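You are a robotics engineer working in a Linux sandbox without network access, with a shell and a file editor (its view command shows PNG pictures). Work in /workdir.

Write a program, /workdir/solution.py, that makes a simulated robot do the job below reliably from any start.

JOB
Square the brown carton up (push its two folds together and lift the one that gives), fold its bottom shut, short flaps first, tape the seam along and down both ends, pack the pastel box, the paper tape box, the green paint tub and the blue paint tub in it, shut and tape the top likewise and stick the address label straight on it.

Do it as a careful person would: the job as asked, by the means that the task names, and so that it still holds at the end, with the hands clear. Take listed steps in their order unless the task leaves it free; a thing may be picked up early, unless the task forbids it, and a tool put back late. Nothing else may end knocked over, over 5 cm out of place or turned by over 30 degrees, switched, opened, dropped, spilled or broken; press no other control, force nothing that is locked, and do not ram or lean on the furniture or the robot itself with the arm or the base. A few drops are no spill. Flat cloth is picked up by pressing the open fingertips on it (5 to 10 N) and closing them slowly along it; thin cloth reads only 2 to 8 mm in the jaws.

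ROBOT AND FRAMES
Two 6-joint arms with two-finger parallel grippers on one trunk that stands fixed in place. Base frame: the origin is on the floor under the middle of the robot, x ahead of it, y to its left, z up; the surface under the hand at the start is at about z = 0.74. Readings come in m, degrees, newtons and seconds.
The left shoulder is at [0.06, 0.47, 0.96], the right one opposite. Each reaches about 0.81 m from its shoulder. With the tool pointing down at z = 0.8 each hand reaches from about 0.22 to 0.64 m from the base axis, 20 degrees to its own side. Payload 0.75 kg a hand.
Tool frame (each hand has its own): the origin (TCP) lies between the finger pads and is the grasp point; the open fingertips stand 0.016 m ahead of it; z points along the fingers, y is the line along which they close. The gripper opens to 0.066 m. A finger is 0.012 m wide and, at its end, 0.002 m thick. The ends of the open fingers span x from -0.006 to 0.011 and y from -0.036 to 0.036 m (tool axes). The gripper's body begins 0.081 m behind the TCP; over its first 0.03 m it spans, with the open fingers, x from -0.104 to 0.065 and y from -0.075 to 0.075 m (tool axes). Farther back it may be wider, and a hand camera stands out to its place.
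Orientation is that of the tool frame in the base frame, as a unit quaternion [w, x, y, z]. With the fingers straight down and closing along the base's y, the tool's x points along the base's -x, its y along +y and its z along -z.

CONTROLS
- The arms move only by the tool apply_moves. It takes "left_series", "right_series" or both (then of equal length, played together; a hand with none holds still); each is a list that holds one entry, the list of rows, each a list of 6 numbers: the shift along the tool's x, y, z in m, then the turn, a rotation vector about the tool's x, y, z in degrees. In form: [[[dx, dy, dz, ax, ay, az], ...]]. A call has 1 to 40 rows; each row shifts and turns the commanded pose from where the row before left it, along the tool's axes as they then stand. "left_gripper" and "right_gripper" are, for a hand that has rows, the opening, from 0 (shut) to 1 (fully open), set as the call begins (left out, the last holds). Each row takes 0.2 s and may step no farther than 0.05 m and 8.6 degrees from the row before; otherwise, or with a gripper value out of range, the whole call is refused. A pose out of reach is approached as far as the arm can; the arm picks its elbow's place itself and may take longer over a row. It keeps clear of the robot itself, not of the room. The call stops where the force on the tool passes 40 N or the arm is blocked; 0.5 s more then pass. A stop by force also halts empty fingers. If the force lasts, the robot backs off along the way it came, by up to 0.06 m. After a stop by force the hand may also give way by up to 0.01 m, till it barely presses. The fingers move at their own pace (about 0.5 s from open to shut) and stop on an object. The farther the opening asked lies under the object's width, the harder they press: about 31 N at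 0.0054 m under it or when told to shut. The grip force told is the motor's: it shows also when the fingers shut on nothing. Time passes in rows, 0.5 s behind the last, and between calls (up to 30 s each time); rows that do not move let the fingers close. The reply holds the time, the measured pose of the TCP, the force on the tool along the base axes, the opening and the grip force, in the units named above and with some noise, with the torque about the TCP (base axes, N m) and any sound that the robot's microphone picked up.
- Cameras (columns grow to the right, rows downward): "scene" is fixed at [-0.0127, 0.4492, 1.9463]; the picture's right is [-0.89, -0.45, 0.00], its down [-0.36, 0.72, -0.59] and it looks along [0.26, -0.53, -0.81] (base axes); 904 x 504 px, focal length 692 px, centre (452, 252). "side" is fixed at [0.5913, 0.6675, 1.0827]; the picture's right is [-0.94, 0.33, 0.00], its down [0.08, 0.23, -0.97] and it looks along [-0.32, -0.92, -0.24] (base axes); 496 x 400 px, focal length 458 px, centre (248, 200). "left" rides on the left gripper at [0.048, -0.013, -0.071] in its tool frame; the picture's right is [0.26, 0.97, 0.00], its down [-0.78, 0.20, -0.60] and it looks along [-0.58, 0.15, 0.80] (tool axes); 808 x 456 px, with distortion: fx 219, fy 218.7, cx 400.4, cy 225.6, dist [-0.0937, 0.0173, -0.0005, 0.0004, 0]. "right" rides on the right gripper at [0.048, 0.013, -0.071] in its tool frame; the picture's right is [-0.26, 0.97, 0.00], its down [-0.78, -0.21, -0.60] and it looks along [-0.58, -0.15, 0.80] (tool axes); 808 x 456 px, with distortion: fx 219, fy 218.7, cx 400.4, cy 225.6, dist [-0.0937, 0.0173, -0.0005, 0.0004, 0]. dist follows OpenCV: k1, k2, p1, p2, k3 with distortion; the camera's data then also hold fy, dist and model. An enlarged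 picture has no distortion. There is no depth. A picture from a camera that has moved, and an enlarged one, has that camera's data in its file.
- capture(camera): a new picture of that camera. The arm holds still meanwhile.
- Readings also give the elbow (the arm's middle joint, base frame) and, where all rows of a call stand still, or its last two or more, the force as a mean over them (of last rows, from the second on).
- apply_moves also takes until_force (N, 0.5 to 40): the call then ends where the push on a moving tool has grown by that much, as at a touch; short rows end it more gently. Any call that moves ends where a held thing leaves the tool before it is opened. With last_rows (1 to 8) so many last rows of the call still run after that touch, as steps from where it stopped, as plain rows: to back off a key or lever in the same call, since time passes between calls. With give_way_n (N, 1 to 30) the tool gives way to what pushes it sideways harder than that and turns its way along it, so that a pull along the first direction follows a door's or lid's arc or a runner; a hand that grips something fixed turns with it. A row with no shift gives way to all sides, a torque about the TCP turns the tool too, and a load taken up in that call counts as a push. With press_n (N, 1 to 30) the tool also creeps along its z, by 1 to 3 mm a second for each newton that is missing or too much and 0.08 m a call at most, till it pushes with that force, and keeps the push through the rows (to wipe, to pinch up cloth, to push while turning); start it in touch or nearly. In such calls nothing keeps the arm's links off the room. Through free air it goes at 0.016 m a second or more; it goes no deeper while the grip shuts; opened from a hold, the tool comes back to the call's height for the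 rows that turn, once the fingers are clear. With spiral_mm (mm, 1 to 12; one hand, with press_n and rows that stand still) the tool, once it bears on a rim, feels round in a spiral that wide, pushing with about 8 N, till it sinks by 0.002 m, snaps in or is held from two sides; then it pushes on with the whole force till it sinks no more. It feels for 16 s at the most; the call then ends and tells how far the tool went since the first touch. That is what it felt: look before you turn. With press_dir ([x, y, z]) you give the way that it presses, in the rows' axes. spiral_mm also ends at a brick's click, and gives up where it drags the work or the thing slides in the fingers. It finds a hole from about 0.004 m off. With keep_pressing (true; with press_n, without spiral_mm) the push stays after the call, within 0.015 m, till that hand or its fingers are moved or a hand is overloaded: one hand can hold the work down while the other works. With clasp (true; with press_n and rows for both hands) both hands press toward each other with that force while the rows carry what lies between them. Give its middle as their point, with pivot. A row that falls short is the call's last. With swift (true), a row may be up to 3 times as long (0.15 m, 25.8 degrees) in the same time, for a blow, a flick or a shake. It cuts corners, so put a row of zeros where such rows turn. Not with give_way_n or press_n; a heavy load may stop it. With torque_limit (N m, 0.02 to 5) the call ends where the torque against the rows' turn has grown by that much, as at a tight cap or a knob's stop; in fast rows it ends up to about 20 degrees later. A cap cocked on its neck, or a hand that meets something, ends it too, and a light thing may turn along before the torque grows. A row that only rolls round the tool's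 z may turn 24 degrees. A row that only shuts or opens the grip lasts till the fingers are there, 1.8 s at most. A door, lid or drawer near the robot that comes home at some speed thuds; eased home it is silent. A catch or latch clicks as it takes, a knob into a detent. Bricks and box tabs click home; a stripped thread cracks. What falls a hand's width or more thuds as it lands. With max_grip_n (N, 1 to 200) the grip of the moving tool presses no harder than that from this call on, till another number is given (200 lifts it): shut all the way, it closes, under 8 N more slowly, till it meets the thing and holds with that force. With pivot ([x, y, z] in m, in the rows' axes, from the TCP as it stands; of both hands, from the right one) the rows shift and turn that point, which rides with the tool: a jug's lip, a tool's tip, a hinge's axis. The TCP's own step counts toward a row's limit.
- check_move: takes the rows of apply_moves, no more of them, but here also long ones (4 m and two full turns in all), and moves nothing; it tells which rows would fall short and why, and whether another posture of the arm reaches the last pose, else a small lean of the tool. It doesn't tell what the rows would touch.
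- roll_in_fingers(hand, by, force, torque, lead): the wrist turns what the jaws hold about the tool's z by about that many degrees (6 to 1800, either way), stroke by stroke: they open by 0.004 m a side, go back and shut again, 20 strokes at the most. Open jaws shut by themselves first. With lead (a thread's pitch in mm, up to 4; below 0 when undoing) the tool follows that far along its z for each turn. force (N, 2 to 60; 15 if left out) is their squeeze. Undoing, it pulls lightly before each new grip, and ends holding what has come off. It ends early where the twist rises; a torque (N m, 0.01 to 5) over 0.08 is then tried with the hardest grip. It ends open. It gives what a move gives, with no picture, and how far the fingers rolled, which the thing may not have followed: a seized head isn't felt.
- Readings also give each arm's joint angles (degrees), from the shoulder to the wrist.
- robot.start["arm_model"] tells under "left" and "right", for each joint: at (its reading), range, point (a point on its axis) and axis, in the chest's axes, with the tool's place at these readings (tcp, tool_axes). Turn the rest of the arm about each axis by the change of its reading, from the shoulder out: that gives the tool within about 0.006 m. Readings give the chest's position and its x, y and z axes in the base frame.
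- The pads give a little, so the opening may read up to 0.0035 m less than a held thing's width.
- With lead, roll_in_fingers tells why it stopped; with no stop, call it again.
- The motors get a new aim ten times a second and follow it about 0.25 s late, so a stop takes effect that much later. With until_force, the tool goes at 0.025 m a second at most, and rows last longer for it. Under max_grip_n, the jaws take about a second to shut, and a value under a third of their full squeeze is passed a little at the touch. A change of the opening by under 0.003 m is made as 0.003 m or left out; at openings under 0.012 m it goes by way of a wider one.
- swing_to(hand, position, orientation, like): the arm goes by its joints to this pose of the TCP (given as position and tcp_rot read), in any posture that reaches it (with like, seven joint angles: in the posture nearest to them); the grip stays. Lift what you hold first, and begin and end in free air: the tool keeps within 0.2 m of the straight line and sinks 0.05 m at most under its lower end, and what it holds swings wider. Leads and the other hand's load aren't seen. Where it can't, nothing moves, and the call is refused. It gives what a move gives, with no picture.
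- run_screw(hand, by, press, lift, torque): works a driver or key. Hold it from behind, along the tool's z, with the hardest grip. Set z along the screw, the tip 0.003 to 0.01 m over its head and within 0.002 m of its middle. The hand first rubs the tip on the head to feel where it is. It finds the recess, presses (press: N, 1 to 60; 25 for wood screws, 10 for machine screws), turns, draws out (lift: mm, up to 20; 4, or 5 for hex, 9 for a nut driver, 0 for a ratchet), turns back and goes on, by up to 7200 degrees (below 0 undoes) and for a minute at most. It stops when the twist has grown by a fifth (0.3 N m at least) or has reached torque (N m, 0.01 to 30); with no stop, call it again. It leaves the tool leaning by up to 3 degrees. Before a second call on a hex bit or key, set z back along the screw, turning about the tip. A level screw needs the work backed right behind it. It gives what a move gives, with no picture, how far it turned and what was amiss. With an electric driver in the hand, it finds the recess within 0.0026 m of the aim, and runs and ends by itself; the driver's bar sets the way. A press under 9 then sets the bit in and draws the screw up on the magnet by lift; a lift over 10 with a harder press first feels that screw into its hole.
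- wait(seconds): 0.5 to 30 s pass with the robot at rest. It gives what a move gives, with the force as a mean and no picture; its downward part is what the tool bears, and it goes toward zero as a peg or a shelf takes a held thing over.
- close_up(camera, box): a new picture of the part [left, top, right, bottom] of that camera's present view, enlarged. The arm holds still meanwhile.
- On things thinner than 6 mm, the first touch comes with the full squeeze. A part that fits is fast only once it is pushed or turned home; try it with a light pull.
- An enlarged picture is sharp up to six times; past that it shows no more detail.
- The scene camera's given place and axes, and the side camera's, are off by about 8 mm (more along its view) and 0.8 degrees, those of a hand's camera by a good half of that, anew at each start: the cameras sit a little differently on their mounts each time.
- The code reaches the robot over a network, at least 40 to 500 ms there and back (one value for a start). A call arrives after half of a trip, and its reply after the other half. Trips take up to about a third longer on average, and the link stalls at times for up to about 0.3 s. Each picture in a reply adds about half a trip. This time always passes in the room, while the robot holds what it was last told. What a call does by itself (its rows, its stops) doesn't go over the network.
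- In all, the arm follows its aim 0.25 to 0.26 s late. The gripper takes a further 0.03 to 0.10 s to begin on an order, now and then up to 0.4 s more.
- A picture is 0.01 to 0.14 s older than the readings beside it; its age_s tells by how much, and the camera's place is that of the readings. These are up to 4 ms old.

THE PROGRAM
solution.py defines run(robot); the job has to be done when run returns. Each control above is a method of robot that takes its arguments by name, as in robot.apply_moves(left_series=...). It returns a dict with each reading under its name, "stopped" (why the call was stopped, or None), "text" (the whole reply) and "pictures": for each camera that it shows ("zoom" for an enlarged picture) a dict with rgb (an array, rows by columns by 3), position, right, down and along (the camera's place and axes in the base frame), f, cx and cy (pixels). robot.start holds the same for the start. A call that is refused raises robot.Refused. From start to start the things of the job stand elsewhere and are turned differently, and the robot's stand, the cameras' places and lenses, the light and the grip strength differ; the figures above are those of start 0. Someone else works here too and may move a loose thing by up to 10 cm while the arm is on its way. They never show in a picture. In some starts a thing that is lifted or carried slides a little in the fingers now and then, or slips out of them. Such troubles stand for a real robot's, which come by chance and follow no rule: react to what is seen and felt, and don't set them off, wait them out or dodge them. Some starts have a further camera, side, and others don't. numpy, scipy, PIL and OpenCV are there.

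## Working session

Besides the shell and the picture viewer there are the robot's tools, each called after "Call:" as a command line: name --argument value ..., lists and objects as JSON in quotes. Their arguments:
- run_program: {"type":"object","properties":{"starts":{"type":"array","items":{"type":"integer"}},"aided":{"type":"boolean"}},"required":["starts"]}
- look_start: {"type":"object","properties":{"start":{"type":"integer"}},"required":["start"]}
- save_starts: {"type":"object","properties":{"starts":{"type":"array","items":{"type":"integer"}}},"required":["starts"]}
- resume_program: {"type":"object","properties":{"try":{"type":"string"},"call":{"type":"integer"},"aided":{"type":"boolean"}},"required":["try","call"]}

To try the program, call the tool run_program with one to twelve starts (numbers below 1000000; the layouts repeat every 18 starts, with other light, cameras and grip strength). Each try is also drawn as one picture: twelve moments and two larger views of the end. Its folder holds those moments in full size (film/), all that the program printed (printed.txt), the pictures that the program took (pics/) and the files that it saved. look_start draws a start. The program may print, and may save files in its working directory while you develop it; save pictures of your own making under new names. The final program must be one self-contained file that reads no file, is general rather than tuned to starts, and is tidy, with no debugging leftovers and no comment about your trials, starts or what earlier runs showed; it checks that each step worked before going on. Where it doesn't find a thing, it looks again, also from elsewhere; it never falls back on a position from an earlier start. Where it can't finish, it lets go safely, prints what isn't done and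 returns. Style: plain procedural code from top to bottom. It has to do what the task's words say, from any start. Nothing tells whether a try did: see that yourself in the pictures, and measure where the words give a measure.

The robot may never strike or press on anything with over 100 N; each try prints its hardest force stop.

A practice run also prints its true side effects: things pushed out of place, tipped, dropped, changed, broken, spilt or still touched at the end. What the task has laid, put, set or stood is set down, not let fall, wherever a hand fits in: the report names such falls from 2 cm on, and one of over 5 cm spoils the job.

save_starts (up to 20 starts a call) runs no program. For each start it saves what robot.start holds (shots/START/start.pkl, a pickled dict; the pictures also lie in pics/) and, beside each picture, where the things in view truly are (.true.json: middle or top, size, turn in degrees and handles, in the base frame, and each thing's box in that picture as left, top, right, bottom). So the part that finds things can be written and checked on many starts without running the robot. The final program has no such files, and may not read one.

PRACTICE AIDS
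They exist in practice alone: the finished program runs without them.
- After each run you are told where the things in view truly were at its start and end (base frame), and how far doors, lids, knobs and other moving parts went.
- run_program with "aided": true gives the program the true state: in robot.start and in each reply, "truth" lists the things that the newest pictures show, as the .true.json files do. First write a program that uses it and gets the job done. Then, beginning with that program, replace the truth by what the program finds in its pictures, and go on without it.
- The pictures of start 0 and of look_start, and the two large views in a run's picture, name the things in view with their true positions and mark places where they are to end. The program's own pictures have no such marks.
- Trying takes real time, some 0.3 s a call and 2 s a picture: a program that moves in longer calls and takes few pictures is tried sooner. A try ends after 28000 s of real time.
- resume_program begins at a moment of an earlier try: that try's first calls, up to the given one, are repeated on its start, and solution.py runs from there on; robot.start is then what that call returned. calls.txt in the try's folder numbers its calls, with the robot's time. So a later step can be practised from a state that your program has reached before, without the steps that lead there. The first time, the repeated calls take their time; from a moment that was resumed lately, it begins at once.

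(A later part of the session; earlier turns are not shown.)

```bash
cd /workdir && cat src/b_vision.py
```

```text
# ------------------------------------------------------------------ seeing

FINGER = [(0.017, (-0.007, 0.012), (-0.001, 0.004)), (-0.03, (-0.022, 0.016), (0, 0.028)), (-0.065, (-0.05, 0.01), (0, 0.04))]


def finger(side, gap):
    """Points along the edges of a finger, in tool axes."""
    rings = np.array([[V(x, side * (gap / 2 + y), z) for x in xs for y in ys] for z, xs, ys in FINGER])
    return np.linspace(rings[:-1], rings[1:], 6).reshape(-1, 3)


def prepare(name, raw):
    """A picture without its distortion, with the readings that place its camera."""
    rgb = raw['rgb']
    K = np.array([[raw['f'], 0, raw['cx']], [0, raw.get('fy', raw['f']), raw['cy']], [0, 0, 1]])
    if 'dist' in raw:
        plain = K + np.array([[0, 0, 44], [0, 0, 24], [0, 0, 0]])
        size = rgb.shape[1] + 88, rgb.shape[0] + 48
        maps = cv2.initUndistortRectifyMap(K, np.array(raw['dist'], float), None, plain, size, cv2.CV_32FC1)
        rgb, K = cv2.remap(rgb, *maps, cv2.INTER_CUBIC), plain
    pic = dict(name=name, rgb=cv2.GaussianBlur(rgb.astype(np.float32), (0, 0), 0.6), K=K, q=S.get(('read', name)),
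               told=(np.array(raw['position']), np.c_[raw['right'], raw['down'], raw['along']]))
    place(pic)
    free = np.uint8(rgb.max(2) > 0)
    if name in HANDS:
        p, R = fk(name, joints(name))
        for s in (-1, 1):
            paint(free, project(pic, finger(s, S['gap', name]) @ R.T + p), 0)
    pic['free'] = cv2.erode(free, np.ones((5, 5))).astype(np.float32)
    return pic


def place(pic):
    """Put the camera where the calibration says that it truly is."""
    name, (eye, M) = pic['name'], pic['told']
    mount = S.get(('mount', name), np.zeros(6))
    p, R, p1, R1 = 0, np.eye(3), 0, np.eye(3)
    if name in HANDS:
        (p, R), (p1, R1) = fk(name, pic['q']), fk(name, pic['q'] + S['offset', name])
    pic['eye'] = p1 + R1 @ (R.T @ (eye - p) + mount[3:] / 1000)
    pic['lens'] = pic['K'] @ (R1 @ turned(mount[:3]) @ R.T @ M).T
    return pic


def picture(name):
    return prepare(name, call('capture', camera=name)['pictures'][name])


def project(pic, points):
    w = (points - pic['eye']) @ pic['lens'].T
    return w[..., :2] / np.maximum(w[..., 2:], 0.005)


def paint(image, corners, value):
    cv2.fillConvexPoly(image, np.int32(cv2.convexHull(np.float32(np.clip(corners, -20000, 20000))) * 8), value, shift=3)


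def sample(image, uv, order=1):
    return map_coordinates(image, [uv[..., 1], uv[..., 0]], order=order, cval=np.nan)


def grid(low, high, z, cell):
    x, y = np.meshgrid(np.arange(low[0], high[0], cell), np.arange(low[1], high[1], cell))
    return np.dstack([x, y, np.full_like(x, z)])


def balance(pics):
    """Take the colour cast of a camera from the grey table."""
    points = grid((0.25, -0.5), (0.6, 0.2), TABLE, 0.005)
    rgb = np.vstack([np.stack([sample(p['rgb'][..., k], project(p, points)).ravel() for k in range(3)], 1) for p in pics])
    rgb = rgb[(rgb.min(1) > 70) & (rgb.max(1) < 250)]
    tint = np.log(rgb / rgb.mean(1, keepdims=True))
    middle = np.zeros(3)
    for width in (0.3, 0.2, 0.12, 0.08):
        middle = np.median(tint[np.abs(tint - middle).max(1) < width], 0)
    S['white', pics[0]['name']] = np.exp(middle).astype(np.float32)


def shade(pic, kind):
    """How much each pixel has of a colour, from 0 to 1."""
    if kind not in pic:
        white = S['white', pic['name']]
        r, g, b = np.minimum(pic['rgb'] / white, 250 / white.max()).transpose(2, 0, 1)
        total = r + g + b + 40
        pic[kind] = np.clip({
            'tan': lambda: (r - b) / total / 0.2,
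            'green': lambda: (g - np.maximum(r, b)) / total / 0.15,
            'blue': lambda: (b - r - np.maximum(g - b, 0)) / total / 0.1,
            'pink': lambda: (np.minimum(r, b) - g) / total / 0.03 - 0.1,
            'light': lambda: (total - 40) / 765,
        }[kind](), 0, 1)
    return pic[kind]


def solid(corner, a, b, c, step=0.01):
    """Points along the edges of a block, and the edges' directions."""
    points, ways = [], []
    for d, e, f in ((a, b, c), (b, c, a), (c, a, b)):
        size = np.linalg.norm(d)
        n = int(size / step + 0.37)
        line = corner + np.outer(np.arange(n) + 0.5, d) / max(n, 1)
        points += [line, line + e, line + f, line + e + f]
        ways.append(np.tile(d / size, (4 * n, 1)))
    return np.vstack(points), np.vstack(ways), corner + np.array(list(np.ndindex(2, 2, 2))) @ np.array([a, b, c])


def carton(shear, low=(0, 0), high=(0, 0)):
    """Walls and flaps about the carton's middle, x along the seam. Flaps: (short, long) angles, 90 is shut."""
    e = V(*cs(shear), 0)
    folds = [-0.1 * X - 0.07 * e, 0.1 * X - 0.07 * e, 0.1 * X + 0.07 * e, -0.1 * X + 0.07 * e]
    parts = []
    for k in range(4):
        a, side = folds[k], folds[(k + 1) % 4] - folds[k]
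        size = 0.14 if k % 2 else 0.2
        out, half = np.cross(side / size, Z), 0.047 if k % 2 else 0.0505
        parts.append(solid(a - half * Z, side, 2 * half * Z, 0.0036 * out))
        for s, angles in ((-1, low), (1, high)):
            co, si = cs(angles[1 - k % 2])
            face = co * out + s * si * Z
            parts.append(solid(a + 0.0025 * side / size + s * half * Z + 0.0018 * (out - face), side * (1 - 0.005 / size),
                               0.0703 * (s * co * Z - si * out), 0.0036 * face))
    return parts


def posed(parts, p, R):
    return [(points @ R.T + p, ways @ R.T, corners @ R.T + p) for points, ways, corners in parts]


def edges(pic, parts, kind, reach):
    """Which points of a model make its outline, the picture's edge nearest to each, and the way across that edge."""
    points, ways = [np.vstack([part[k] for part in parts]) for k in (0, 1)]
    cover = np.zeros(pic['rgb'].shape[:2], np.uint8)
    for part in parts:
        paint(cover, project(pic, part[2]), 1)
    cover = cover.astype(np.float32)
    uv = project(pic, points)
    out = (project(pic, points + 0.001 * ways) - uv)[:, ::-1] * V(1, -1)
    out /= np.linalg.norm(out, axis=1, keepdims=True) + 1e-9
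    out[sample(cover, uv + 2 * out) > sample(cover, uv - 2 * out)] *= -1
    free = (sample(cover, uv + 1.5 * out) < 0.5) & (sample(cover, uv + 5 * out) < 0.5) & (sample(cover, uv - 2 * out) > 0.5)
    which = np.flatnonzero(free & (sample(pic['free'], uv) > 0.5) & ((points - pic['eye']) @ pic['lens'][2] > 0.02))
    uv, out = uv[which], out[which]
    steps = np.arange(-reach - 3, reach + 3.1, 0.5)
    line = uv[:, None] + steps[:, None] * out[:, None]
    colour, light = sample(shade(pic, kind), line), sample(shade(pic, 'light'), line)
    n = len(steps) - 12
    fall = np.nan_to_num(sum(colour[:, k:k + n] - colour[:, k + 7:k + 7 + n] for k in range(6)) / 6)
    fall *= (light[:, 12:] > 0.55 * light[:, :-12]) & (light[:, 12:] > 0.2)
    best = np.clip((fall * (1 - 0.3 * np.abs(steps[6:-6]) / reach)).argmax(1), 1, n - 2)
    a, b, c = [fall[np.arange(len(uv)), best + k] for k in (-1, 0, 1)]
    off = steps[best + 6] + 0.5 * np.clip((a - c) / (2 * (a - 2 * b + c) - 1e-9), -0.5, 0.5)
    found = b > 0.25
    return which[found], (uv + off[:, None] * out)[found], out[found], len(which)


def fit(pics, model, x, spread, kind, reaches):
    """Fit the outline of model(x) to the pictures; gives x and the share of the outline that agrees."""
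    first, spread = np.array(x, float), np.array(spread, float)

    def misses(z, seen, prior=True):
        parts = model(first + z * spread)
        points = np.vstack([part[0] for part in parts])
        return np.concatenate([((project(pic, points[which]) - at) * out).sum(1)
                               for pic, (which, at, out, _) in zip(pics, seen)] + [z] * prior)

    z = np.zeros(len(first))
    for reach in reaches:
        parts = model(first + z * spread)
        seen = [edges(pic, parts, kind, reach) for pic in pics]
        z = least_squares(misses, z, args=(seen,), loss='cauchy', f_scale=max(0.7, reach / 5), max_nfev=8).x
    return first + z * spread, np.sum(np.abs(misses(z, seen, False)) < 1.5) / max(40, sum(s[3] for s in seen))


def from_above(pics, kind, points):
    """A colour over a level grid, as the mean of the pictures that show each cell."""
    total, weight = 0, 0.3
    for pic in pics:
        uv = np.float32(project(pic, points))
        free = cv2.remap(pic['free'], uv, None, cv2.INTER_LINEAR)
        total = total + free * cv2.remap(shade(pic, kind), uv, None, cv2.INTER_LINEAR)
        weight = weight + free
    return total / weight


def match(pics, name, base, low, high, yaws, cell):
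    """How well, where and how turned a thing's top fits best, when it stands at the height base."""
    pattern, size, height = TOPS[name][:3]
    points = grid(V(*low) - size, V(*high) + size, base + height, cell)
    n = int(size / cell)
    x, y = np.meshgrid(*[np.arange(-n, n + 1) * cell] * 2)
    maps = {kind: from_above(pics, kind, points) for kind, _, _ in pattern(x, y)}
    best = -1, None
    for yaw in yaws:
        co, si = cs(yaw)
        scores = []
        for kind, inside, beside in pattern(co * x + si * y, co * y - si * x):
            inside = np.clip(0.5 - inside / cell, 0, 1)
            beside = np.clip(0.5 - beside / cell, 0, 1) * (1 - inside)
            scores.append(cv2.matchTemplate(maps[kind], np.float32(inside / inside.sum() - beside / beside.sum()), cv2.TM_CCORR))
        score = np.prod(np.maximum(scores, 0), 0) ** (1 / len(scores))
        i, j = np.unravel_index(score.argmax(), score.shape)
        if score[i, j] > best[0]:
            best = score[i, j], V(*points[i + n, j + n, :2], yaw)
    return best


def oblong(x, y, length, width):
    """The distance from an oblong's outline, below zero inside."""
    return np.maximum(np.abs(x) - length / 2, np.abs(y) - width / 2)


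def patch(kind, distance, rim):
    """A shape that has more of a colour than the rim round it."""
    return kind, distance, distance - rim


def pastel_top(x, y):
    bars = lambda first, count: oblong(x + 0.038 - 0.0095 * (first + count / 2), y + 0.009, 0.0095 * count, 0.026)
    return [patch('tan', bars(0, 3), 0.008), patch('green', bars(3, 1), 0.008), patch('blue', bars(4, 3), 0.008)]


def gun_top(x, y):
    roll, handle = np.hypot(x - 0.037, y - 0.010), oblong(x + 0.088, y + 0.015, 0.13, 0.022)
    return [patch('tan', np.abs(roll - 0.0455) - 0.0075, 0.01), patch('blue', roll - 0.037, 0.012), patch('blue', handle, 0.012)]


def label_top(x, y):
    sides = [('light', oblong(x - s * 0.018, y - 0.016, 0.024, 0.058), oblong(x - s * 0.041, y - 0.03, 0.022, 0.086)) for s in (-1, 1)]
    return sides + [('light', oblong(x, y - 0.033, 0.06, 0.024), oblong(x, y - 0.062, 0.06, 0.034)),
                    ('light', oblong(np.abs(x) - 0.038, y + 0.018, 0.016, 0.01), oblong(np.abs(x) - 0.038, y + 0.003, 0.016, 0.02))]


def tape_box_top(x, y):
    d = oblong(x, y, 0.085, 0.048)
    return [('pink', np.maximum(d, -d - 0.005), np.maximum(-d, d - 0.007))]


# For each thing: the pattern of its top, that pattern's radius and height, the yaws to try and the least good score.
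TOPS = {
    'flat carton': (lambda x, y: [patch('tan', oblong(x - 0.07, y, 0.34, 0.24), 0.04)], 0.33, 0.008, range(-135, -44, 5), 0.4),
    'pastel box': (pastel_top, 0.056, 0.02, range(0, 360, 10), 0.16),
    'paper tape box': (tape_box_top, 0.06, 0.03, range(0, 180, 8), 0.25),
    'green paint tub': (lambda x, y: [patch('green', np.hypot(x, y) - 0.022, 0.008)], 0.032, 0.041, [0], 0.35),
    'blue paint tub': (lambda x, y: [patch('blue', np.hypot(x, y) - 0.022, 0.008)], 0.032, 0.041, [0], 0.35),
    'tape gun': (gun_top, 0.17, 0.05, range(-30, 61, 5), 0.3),
    'address label': (label_top, 0.095, 0.075, range(-150, -29, 6), 0.17),
}


def spot(pics, name, base=TABLE, span=0.12):
    """Look for a thing round its last known place; where it is seen, that place is brought up to date."""
    yaws, least = TOPS[name][3:]
    near = S['seen', name][:2]
    at = match(pics, name, base, near - span, near + span, yaws, 0.003)[1]
    score, at = match(pics, name, base, at[:2] - 0.008, at[:2] + 0.008, at[2] + np.arange(-8, 9) if len(yaws) > 1 else yaws, 0.001)
    if score > least:
        S['seen', name] = at
    return score > least


def lying(x, y, yaw, shear, parts=None):
    """The carton lying on a long wall whose middle is at x, y."""
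    u, v = axes(yaw)
    co, si = cs(shear)
    return posed(parts or carton(shear), V(x, y, TABLE + 0.0036) + 0.07 * (co * u + si * Z), np.c_[u, Z, -v])


def spot_flat(pics):
    return match(pics, 'flat carton', TABLE, (0.2, -0.4), (0.6, 0.05), TOPS['flat carton'][3], 0.006)[1]


def calibrate(pics):
    """Find the joints' offsets and the cameras' mounts from many views of the flat carton, and its place too."""
    for name in HANDS + ('scene',):
        balance([pic for pic in pics if pic['name'] == name])
    flat = carton(2)

    def model(x):
        S['offset', 'left'], S['mount', 'left'], S['offset', 'right'], S['mount', 'right'], S['mount', 'scene'] = x[3:].reshape(5, 6)
        for pic in pics:
            place(pic)
        return lying(*x[:3], 2, flat)

    spread = [0.05, 0.05, 10] + ([3] * 6 + [0.4] * 3 + [5] * 3) * 2 + [0.8] * 3 + [10] * 3
    x, share = fit(pics, model, np.r_[spot_flat(pics), np.zeros(30)], spread, 'tan', (40, 30, 20, 12, 7, 4, 3))
    model(x)
    return x[:3], share
```

```bash
cd /workdir && cat src/c_goods.py src/d_square.py dev/dbg.py dev/mk.py
```

```text
# ----------------------------------------------------------- getting ready

SIDE = {'left': 1, 'right': -1}
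STAND = 0.833
CARRY = 0.935
BITE = 0.013
# Length, width and height of the goods, and where they wait on the robot's stand.
GOODS = {
    'pastel box': (0.09, 0.052, 0.02, (0.02, 0.04)),
    'paper tape box': (0.085, 0.048, 0.03, (0.1, 0.04)),
    'green paint tub': (0.044, 0.044, 0.041, (0.02, -0.07)),
    'blue paint tub': (0.044, 0.044, 0.041, (0.1, -0.07)),
}
# Poses (x, y, z, yaw, pitch, roll) that see the flat carton from all round, with every joint moving.
VIEWS = {
    'right': [(0.42, -0.25, 0.95, 140, 20, -30), (0.26, -0.46, 0.96, 60, 45, 15), (0.27, -0.47, 0.98, 55, 45, 165),
              (0.2, -0.24, 0.96, 10, 45, 45), (0.26, -0.03, 0.95, -40, 45, -30), (0.21, -0.07, 0.96, -40, 45, 150)],
    'left': [(0.45, 0.12, 0.96, -105, 55, 0), (0.23, 0.18, 1.02, -75, 60, -30), (0.24, -0.03, 0.95, -50, 45, 135),
             (0.21, -0.1, 0.95, -25, 50, 0), (0.29, 0.1, 0.97, -75, 60, -135), (0.43, 0.17, 0.97, -100, 65, 180)],
}


def stretch(h, p, R):
    return np.linalg.norm(p - 0.2 * R[:, 2] - shoulder(h))


def drawn_in(h, p, R):
    """The pose, moved level toward the shoulder as far as the arm needs."""
    inward = -axes(heading(p - 0.2 * R[:, 2] - shoulder(h)))[0]
    while stretch(h, p, R) > 0.59:
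        p = p + 0.005 * inward
    return p, R


def rise(h, z, **options):
    p, R = goal(h)
    if p[2] < z - 0.005:
        go(h, drawn_in(h, V(*p[:2], z), R), **options)


def rest(*hands):
    for h in hands:
        home = V(0.3, 0.36 * SIDE[h], 1.05)
        if np.linalg.norm(goal(h)[0] - home) > 0.005:
            rise(h, 1.0)
            swing(h, (home, aim(-20 * SIDE[h])), grip=OPEN)


def look_at(h, point, distance, yaw, pitch, roll=0):
    R = aim(yaw, pitch, roll)
    swing(h, drawn_in(h, point - distance * R[:, 2], R))
    return picture(h)


def get_ready():
    """Calibrate arms and cameras on the flat carton."""
    for attempt in range(3):
        rest(*HANDS)
        pics = [picture('scene')]
        for h, views in VIEWS.items():
            for view in views:
                swing(h, (V(*view[:3]), aim(*view[3:])))
                pics.append(picture(h))
            rest(h)
        S['seen', 'flat carton'], share = calibrate(pics)
        wait(0.5)
        relax(*HANDS)
        if share > 0.6:
            return
    raise Failed('the flat carton was not made out')


def survey(names, attempt=0):
    """Find the rough places of things on the left half of the table."""
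    rest('right')
    rise('left', 1.0)
    pics = [picture('scene')]
    for x, y in ((0.44, 0.1), (0.28, 0.0)):
        pics.append(look_at('left', V(x, y, TABLE), 0.28, -20 - 25 * (attempt % 3), 15 * (x > 0.4) + 10 * (attempt % 2)))
    for name in names:
        S['seen', name] = match(pics, name, TABLE, (0.17, -0.35), (0.68, 0.3), TOPS[name][3], 0.003)[1]


# --------------------------------------------------------------- the goods

def clearance(points, name):
    """How near some points come to the stand, the label, its feeder and the other goods."""
    label = S['seen', 'address label']
    blocks = [(V(0, 0, 0), 0.34, 1.0, 0.1), (label, 0.06, 0.09, 0.08), (label + 0.038 * axes(label[2])[1], 0.12, 0.118, 0.08)]
    blocks += [(S['seen', other], *GOODS[other][:3]) for other in GOODS if other != name]
    gaps = []
    for at, length, width, height in blocks:
        x, y, z = ((points - V(*at[:2], TABLE)) @ rot(Z, at[2])).T
        gaps.append(np.maximum(np.hypot(x, y) - width / 2 if length == width else oblong(x, y, length, width), z - height).min())
    return min(gaps)


def plan_grip(name):
    """The hand, pitch and axes with which a thing on the table is best taken, and the room that the hand then has."""
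    x, y, yaw = S['seen', name]
    body = [V(x, y, z) for x, z in ((0.045, -0.055), (0.065, -0.06), (-0.104, -0.095)) for y in (-0.03, 0, 0.03)]
    hand = np.vstack([finger(-1, OPEN), finger(1, OPEN), body])
    tip = V(x, y, TABLE + GOODS[name][2] - BITE)
    best = np.inf, None
    for h in HANDS:
        out = heading(tip - shoulder(h))
        ways = (yaw, yaw + 180) if 'box' in name else out + np.arange(-90, 91, 15)
        for tilt, pitch, way in product((0, -6, 6), range(0, 36, 5), ways):
            p, R = put(tip, rot(axes(way)[0], tilt) @ aim(way, pitch))
            cost = pitch + 0.1 * abs(wrap(way - out)) + 2 * abs(tilt)
            if cost < best[0] and stretch(h, p + 0.05 * Z, R) < 0.594 and ik(h, p, R) is not None:
                room = clearance(hand @ R.T + p, name)
                best = min(best, (cost + 5000 * max(0.008 - room, 0), (h, pitch, R, room)), key=lambda plan: plan[0])
    if best[1] is None:
        raise Failed('the %s is out of reach' % name)
    return best[1]


def slide(h, start, end, force, grip, part=TIP):
    """Press on a thing at one (point, axes) and draw it over the table to another."""
    swing(h, drawn_in(h, *put(V(*start[0][:2], CARRY), start[1])), grip=grip)
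    go(h, put(start[0] + 0.012 * Z, start[1], part))
    settle(h)
    go(h, put(*start, part), step=0.005)
    S['push', h] = -force * Z
    go(h)
    go(h, put(*end, part), step=0.008, turn=2)
    S['push', h] = 0 * Z
    shift(h, 0.04 * Z, step=0.01)
    rise(h, CARRY)


def pull_clear(h, name, R):
    """Draw a box that is hemmed in to where there is more room."""
    top = V(*S['seen', name][:2], TABLE + GOODS[name][2])
    free = max((top + 0.04 * axes(way)[0] for way in range(0, 360, 30)), key=lambda p: clearance(p[None], name))
    slide(h, (top, R), (free, R), 5, 0)


def find(h, name, base, attempt):
    """Look at a thing from close by, following it till it lies before the fingers."""
    for _ in range(3):
        top = V(*S['seen', name][:2], base + TOPS[name][2])
        far = np.linalg.norm((top - shoulder(h))[:2])
        pitch = np.clip(250 * (far - 0.52), 0, 40) + 15 * (attempt % 2)
        if not spot([look_at(h, top, 0.15, heading(top - shoulder(h)) + 30 * (attempt % 3) * SIDE[h], pitch)], name, base):
            return False
        if np.linalg.norm(S['seen', name][:2] - top[:2]) < 0.06:
            return True
    return False


def holds(h, width):
    return abs(S['gap', h] - width + 0.001) < 0.004


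def grasp(h, name, base, R):
    """Check a thing's place from just above it, take it and lift it. False if it has moved or did not come along."""
    _, width, height, _ = GOODS[name]
    before = S['seen', name]
    above = put(V(*before[:2], base + height + 0.03), R)
    swing(h, drawn_in(h, V(*above[0][:2], CARRY), above[1]), grip=OPEN)
    go(h, above)
    if spot([picture(h)], name, base, 0.03) and np.linalg.norm(S['seen', name][:2] - before[:2]) < 0.015:
        x, y, yaw = S['seen', name]
        p, R = put(V(x, y, base + height - BITE), rot(Z, wrap(yaw - before[2], 180)) @ R)
        go(h, (p + 0.025 * Z, R))
        settle(h)
        go(h, (p, R), step=0.01)
        if lag(h)[2] < 0.007:
            go(h, grip=0, hold=4, max_grip_n=12)
            if holds(h, width):
                go(h, (p + 0.05 * Z, R), step=0.01)
                rise(h, CARRY)
                if holds(h, width):
                    return True
        go(h, grip=OPEN, hold=1)
    rise(h, CARRY)
    return False


def park(name):
    """Set one of the goods on the stand, out of the carton's way."""
    _, width, height, slot = GOODS[name]
    for attempt in range(8):
        h = min(HANDS, key=lambda h: np.linalg.norm(S['seen', name][:2] - shoulder(h)[:2]))
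        rest(*set(HANDS) - {h})
        if not find(h, name, TABLE, attempt):
            survey([name], attempt + 1)
            continue
        h, pitch, R, room = plan_grip(name)
        rest(*set(HANDS) - {h})
        if room < 0.004 and 'box' in name and attempt < 3:
            pull_clear(h, name, R)
            continue
        if not grasp(h, name, TABLE, R):
            continue
        p, R = put(V(*slot, STAND + height - BITE), aim(-90 * SIDE[h], pitch))
        swing(h, (V(*p[:2], CARRY), R))
        if not holds(h, width):
            survey([name], attempt)
            continue
        go(h, (p + 0.015 * Z, R))
        settle(h)
        go(h, (p - 0.001 * Z, R), step=0.005)
        go(h, grip=OPEN, hold=2)
        rise(h, CARRY)
        S['seen', name] = V(*slot, 90)
        return
    raise Failed('the %s could not be taken' % name)


def clear_table():
    survey(list(GOODS) + ['address label'])
    for name in sorted(GOODS, key=lambda name: -GOODS[name][2]):
        park(name)
    rest(*HANDS)
# ------------------------------------------------------ squaring the carton

def both(pose, *args):
    return {h: pose(h, *args) for h in HANDS}


def see_lying(pics, shears):
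    """The middle of the wall that the carton lies on, its yaw and how far the carton stands open."""
    x, y, yaw = S['seen', 'flat carton']
    fits = [fit(pics, lambda x: lying(*x), [x, y, yaw, shear], [0.01, 0.02, 5, 15], 'tan', (25, 15, 8, 4, 3)) for shear in shears]
    (x, y, yaw, shear), share = max(fits, key=lambda found: found[1])
    if share < 0.45:
        return None
    S['seen', 'flat carton'] = V(x, y, yaw)
    return V(x, y, TABLE), yaw, shear


def find_lying(shears):
    """Look at the lying carton from both sides, with the hands out of the way."""
    for attempt in range(4):
        middle = V(*S['seen', 'flat carton'][:2], TABLE) - 0.04 * Y
        rise('left', CARRY)
        rise('right', CARRY)
        pics = [look_at(h, middle + 0.05 * Z, 0.27 + 0.02 * attempt, -(65 + 10 * attempt) * SIDE[h], 42) for h in HANDS]
        pics.append(picture('scene'))
        if attempt or max(shears) < 10:
            S['seen', 'flat carton'] = spot_flat(pics)
        found = see_lying(pics, shears if attempt == 0 else range(2, 100, 16))
        if found:
            return found
    raise Failed('the carton was not made out')


def bring_flat():
    """Draw the flat carton to where both arms reach its folds and the label is out of its way."""
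    label = S['seen', 'address label']
    target = V(0.325, min(-0.13, label[1] - 0.2) if label[0] < 0.54 else -0.13, TABLE)
    for attempt in range(4):
        c, yaw, shear = find_lying([2])
        if np.linalg.norm(c - target) < 0.02 and abs(yaw + 90) < 6 or attempt == 3 or shear > 10:
            return c, yaw
        rest('left')
        slide('right', (c + 0.08 * axes(yaw)[0] + 0.0075 * Z, aim(yaw + 90)), (target - 0.08 * Y + 0.0075 * Z, aim(0)), 8, OPEN)
        S['seen', 'flat carton'] = V(*target[:2], -90)


def at_fold(h, c, yaw, shear, out=0.0, up=0.0):
    """The edge of the shut fingertips in the crease of a fold. Past square the carton rises on its left."""
    u, tilt = axes(yaw)[0], np.clip(0.7 * (shear - 90), 0, 30)
    if h == 'left':
        (co, si), length, R = cs(180 - tilt), 0.2, aim(yaw, 40 + 1.5 * tilt, -90)
    else:
        (co, si), length, R = cs(shear - tilt), 0.14, aim(yaw + 180, 30 + 0.3 * shear, 90)
    fold = c + (0.1 + length * co - SIDE[h] * out) * u + (0.0036 + length * si - 0.0005 * SIDE[h] + up) * Z
    return put(fold, R, TIP + 0.002 * Y * np.sign(R[2, 1]))


def push_folds(c, yaw, shear, attempt):
    """Push the two folds together and lift the right one, on past square, since the card springs back."""
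    u = axes(yaw)[0]
    up = {'left': (0, 0, 0.001, -0.001)[attempt % 4], 'right': (0, 0.0015, 0, -0.0015)[attempt % 4]}
    pose = lambda h, angle, out=0.0, above=0.0: at_fold(h, c, yaw, angle, out, above + up[h])
    arc = lambda angles: {h: [pose(h, angle) for angle in angles] for h in HANDS}
    for h in HANDS:
        swing(h, pose(h, shear, 0.025, 0.08), grip=0)
    move(both(pose, shear, 0.015, 0.008), max_grip_n=200)
    move(both(pose, shear, 0.008), step=0.004)
    settle(*HANDS, within=0.0008)
    move(both(pose, shear, -0.001), step=0.003)
    opened = True
    if shear < 12:
        for force, angle in ((9, 2), (14, 2), (14, 7), (9, 14), (2, 25), (0, 35)):
            for h in HANDS:
                S['push', h] = force * (1 + 0.1 * attempt) * SIDE[h] * u
            move(both(pose, angle), step=0.004, hold=1); log(force,angle,ints(lag('left')*1000),ints(S['force','left']),'|',ints(lag('right')*1000),ints(S['force','right']),'shear',true_shear(),'tilt',S['truth']['brown carton']['tilt'])
        opened = (lag('right') - lag('left')) @ u < 0.008
        shear = 35
    if opened:
        for L in (np.arange(shear + 5, 90, 8),(95,103,111),(119,126,133)):
            move(arc(L), step=0.008); show('arc %d'%L[-1]); tell()
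        peek('scene',c+0.07*Z,0.35)
        wait(35); tell()
        move(arc([126, 119, 111, 103, 96, 90, 83, 76]), step=0.008); tell('back')
    else:
        move(arc([25, 14, 2]), step=0.005)
    move({h: [(goal(h)[0] - 0.03 * SIDE[h] * u + 0.005 * Z, None), (goal(h)[0] - 0.06 * SIDE[h] * u + 0.08 * Z, None)] for h in HANDS}, step=0.012)


def square_up():
    c, yaw = bring_flat()
    shear = 2
    for attempt in range(6):
        push_folds(c, yaw, shear, attempt)
        c, yaw, shear = find_lying([84, 2, 20, 50])
        if shear > 79:
            return c, yaw, shear
    raise Failed('the carton did not stay square')

# ---- development only
import pickle,base64,zlib,builtins,time
def log(*a):
    with open('log.txt','a') as f: f.write(' '.join(str(x) for x in a)+'\n')
def ints(v): return ','.join('%d'%round(x) for x in v)
_call=call; _begin=begin; _send=send
def call(name,**k):
    r=_call(name,**k); S['n']=S.get('n',0)+1; S['t']=r.get('time_s',S.get('t',0))
    if r.get('truth'):
        S['truth']={t['name']:t for t in r['truth']}
    ex=[l[:110] for l in r['text'].split('\n') if l.startswith('heard') or 'out of reach' in l or 'would meet' in l]
    if r.get('stopped') or ex: log('%4d >>'%S['n'],name,(r.get('stopped') or '')[:100],*ex)
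    return r
def begin(robot):
    if RESUME:
        S.update(pickle.loads(zlib.decompress(base64.b64decode(RESUME)))); S['robot']=robot
        for h in HANDS: S.setdefault(('push',h),np.zeros(3))
        if ('order','left') in S: return
        old=dict(S); _begin(robot); S.update({k:old[k] for k in old if k in('n','truth','boxyaw') or k[0]=='cam'})
        S['offset','left']=V(-1.2,-0.2,-0.2,2.6,1.8,-4.2); S['offset','right']=V(-0.9,0.5,-0.3,2.3,0.3,-3.0)
        wait(0.5); relax(*HANDS); return
    _begin(robot)
    S['truth']={t['name']:t for t in robot.start.get('truth',[])}
    for c in ('scene','side'):
        if c in robot.start['pictures']: S['cam',c]={k:v for k,v in robot.start['pictures'][c].items() if k!='rgb'}
def show(tag='',hs=HANDS):
    for h in ([hs] if isinstance(hs,str) else hs):
        log('%4d %s %s %s lag %s F %s g %.1f q %s'%(S['n'],tag,h[0],ints(S['at',h][0]*1000),ints(lag(h)*1000),ints(S['force',h]),S['gap',h]*1000,ints(joints(h))))
def mark(name):
    pickle.dump({k:v for k,v in S.items() if k!='robot'},open('ck_%s.pkl'%name,'wb')); log('MARK',name,S['n'],'t %d'%S.get('t',0))
def _project(pic,P):
    d=np.array(P)-pic['position']; return pic['f']*(d@pic['right'])/(d@pic['along'])+pic['cx'],pic['f']*(d@pic['down'])/(d@pic['along'])+pic['cy']
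def peek(cam,P=None,size=0.3):
    if P is None: return call('capture',camera=cam)
    c=S['cam',cam]; u,v=_project(c,P); d=np.linalg.norm(np.array(P)-c['position']); s=c['f']*size/d/2
    H,W=int(c['cy']*2),int(c['cx']*2); sx=s*W/H
    return call('close_up',camera=cam,box=[int(max(0,u-sx)),int(max(0,v-s)),int(min(W,u+sx)),int(min(H,v+s))])
def now(n): return S['truth'].get('brown carton '+n,{}).get('now')
def true_shear():
    for n in ('left wall','right wall'):
        if now(n) is not None: return now(n)
    return 180-now('back wall') if now('back wall') is not None else -1
def true_box():
    T=S['truth']; g=lambda n:V(*T['brown carton'+n]['centre']) if 'brown carton'+n in T else None
    yaw=T['brown carton']['yaw'] if 'brown carton' in T else S.get('boxyaw',0); S['boxyaw']=yaw
    l,r,f,b=g(' left wall'),g(' right wall'),g(''),g(' back wall')
    if l is not None and r is not None: return (l+r)/2,heading(r-l)
    if f is not None and b is not None: return (f+b)/2,yaw
    return None,yaw
def tell(tag=''):
    if not S.get('truth'): return
    c,yaw=true_box(); T=S['truth']; o=[]
    for e,m in (('bottom','B'),('top','T')):
        o.append(m+' '+' '.join('%s%s'%(s[0],'?' if now(s+' '+e+' flap') is None else '%d'%round(now(s+' '+e+' flap'))) for s in ('left','right','front','back')))
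    log('       B',tag,'?' if c is None else ints(c*1000),'yaw %.0f'%yaw,'tilt',T.get('brown carton',{}).get('tilt'),'lw %.1f'%true_shear(),'|',' | '.join(o))
def tell_of(*keys):
    for n,t in S.get('truth',{}).items():
        if any(k in n for k in keys) and 'centre' in t: log('       T',n,ints(V(*t['centre'])*1000),'yaw',t.get('yaw'),'tilt',t.get('tilt'),t.get('foot_top_z'))
TRUE={'tape gun':'blue tape gun','flat carton':'brown carton'}
_match=match
def match(pics,name,base,low,high,yaws,cell):
    r=_match(pics,name,base,low,high,yaws,cell); t=S.get('truth',{}).get(TRUE.get(name,name))
    if cell<0.002 or high[0]-low[0]>0.3:
        log('%4d   match'%S['n'],name,'%.2f'%r[0],ints(r[1]*V(1000,1000,1)),'' if not t else 'err '+ints(np.r_[1000*(r[1][:2]-t['centre'][:2]),wrap(r[1][2]-t['yaw'],180)*(len(yaws)>1)]))
    return r
_fit=fit
def fit(pics,model,x,spread,kind,reaches):
    r=_fit(pics,model,x,spread,kind,reaches); S['fit']=r
    if len(x)<20 and not S.get('quiet'): log('%4d   fit'%S['n'],'%.2f'%r[1],ints(r[0][:2]*1000),' '.join('%.1f'%a for a in r[0][2:]))
    S['lastfit']=None; LAST[:]=[pics,model(r[0]),kind]
    return r
LAST=[]
def overlay(tag):
    pics,parts,kind=LAST; ims=[]
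    for p in pics[:4]:
        im=np.clip(p['rgb'],0,255).astype(np.uint8).copy(); im[p['free']==0]//=2
        pts=project(p,np.vstack([k[0] for k in parts])); w,at,out,n=edges(p,parts,kind,3)
        lo,hi=np.clip(pts.min(0)-20,0,im.shape[1::-1]).astype(int),np.clip(pts.max(0)+20,0,im.shape[1::-1]).astype(int)
        if (hi-lo).min()<10: continue
        k=min(400/(hi-lo)[0],290/(hi-lo)[1]); im=cv2.resize(im[lo[1]:hi[1],lo[0]:hi[0]],None,fx=k,fy=k)
        for a in (pts-lo+0.5)*k: cv2.circle(im,(int(a[0]),int(a[1])),0,(0,0,255),-1)
        for a in (at-lo+0.5)*k: cv2.circle(im,(int(a[0]),int(a[1])),1,(255,0,0),-1)
        ims.append(np.pad(im[:290,:400],((0,290-min(290,im.shape[0])),(0,400-min(400,im.shape[1])),(0,0))))
    if ims: cv2.imwrite('fit_%04d_%s.png'%(S['n'],tag),np.hstack(ims)[...,::-1])
def traced(*names):
    for n in names:
        def make(n,f):
            def g(*a,**k):
                r=f(*a,**k); log('%4d'%S['n'],n,*[x if isinstance(x,str) else np.round(x,3).tolist() for x in a if not isinstance(x,(dict,list))],'->',r if not isinstance(r,(tuple,np.ndarray)) else [x if isinstance(x,str) else np.round(x,3).tolist() for x in r]); return r
            return g
        globals()[n]=make(n,globals()[n])
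def guarded(f):
    def run(robot):
        import traceback
        try: f(robot)
        except Exception: log(traceback.format_exc()[-600:])
        log('END call',S.get('n'),'t %d'%S.get('t',0))
    return run
#!/usr/bin/env python3
"""mk.py exp [run ck]: solution.py = src/*.py + dev/dbg.py + dev/exp.py"""
import sys,pickle,base64,zlib,glob
res=None
if len(sys.argv)>2:
    run=glob.glob('/workdir/runs/%s*'%(sys.argv[2] if '_' in sys.argv[2] else sys.argv[2].zfill(3)+'_'))[0]
    raw=open(run+'/ck_%s.pkl'%sys.argv[3],'rb').read(); res=base64.b64encode(zlib.compress(raw)).decode()
    print('resume try',run.split('/')[-1],'call',pickle.loads(raw)['n'])
src='RESUME=%r\n'%res+'\n\n'.join(open(f).read() for f in sorted(glob.glob('/workdir/src/*.py')))+open('/workdir/dev/dbg.py').read()+open('/workdir/dev/%s.py'%sys.argv[1]).read()
compile(src,'s','exec')
open('/workdir/solution.py','w').write(src)
```

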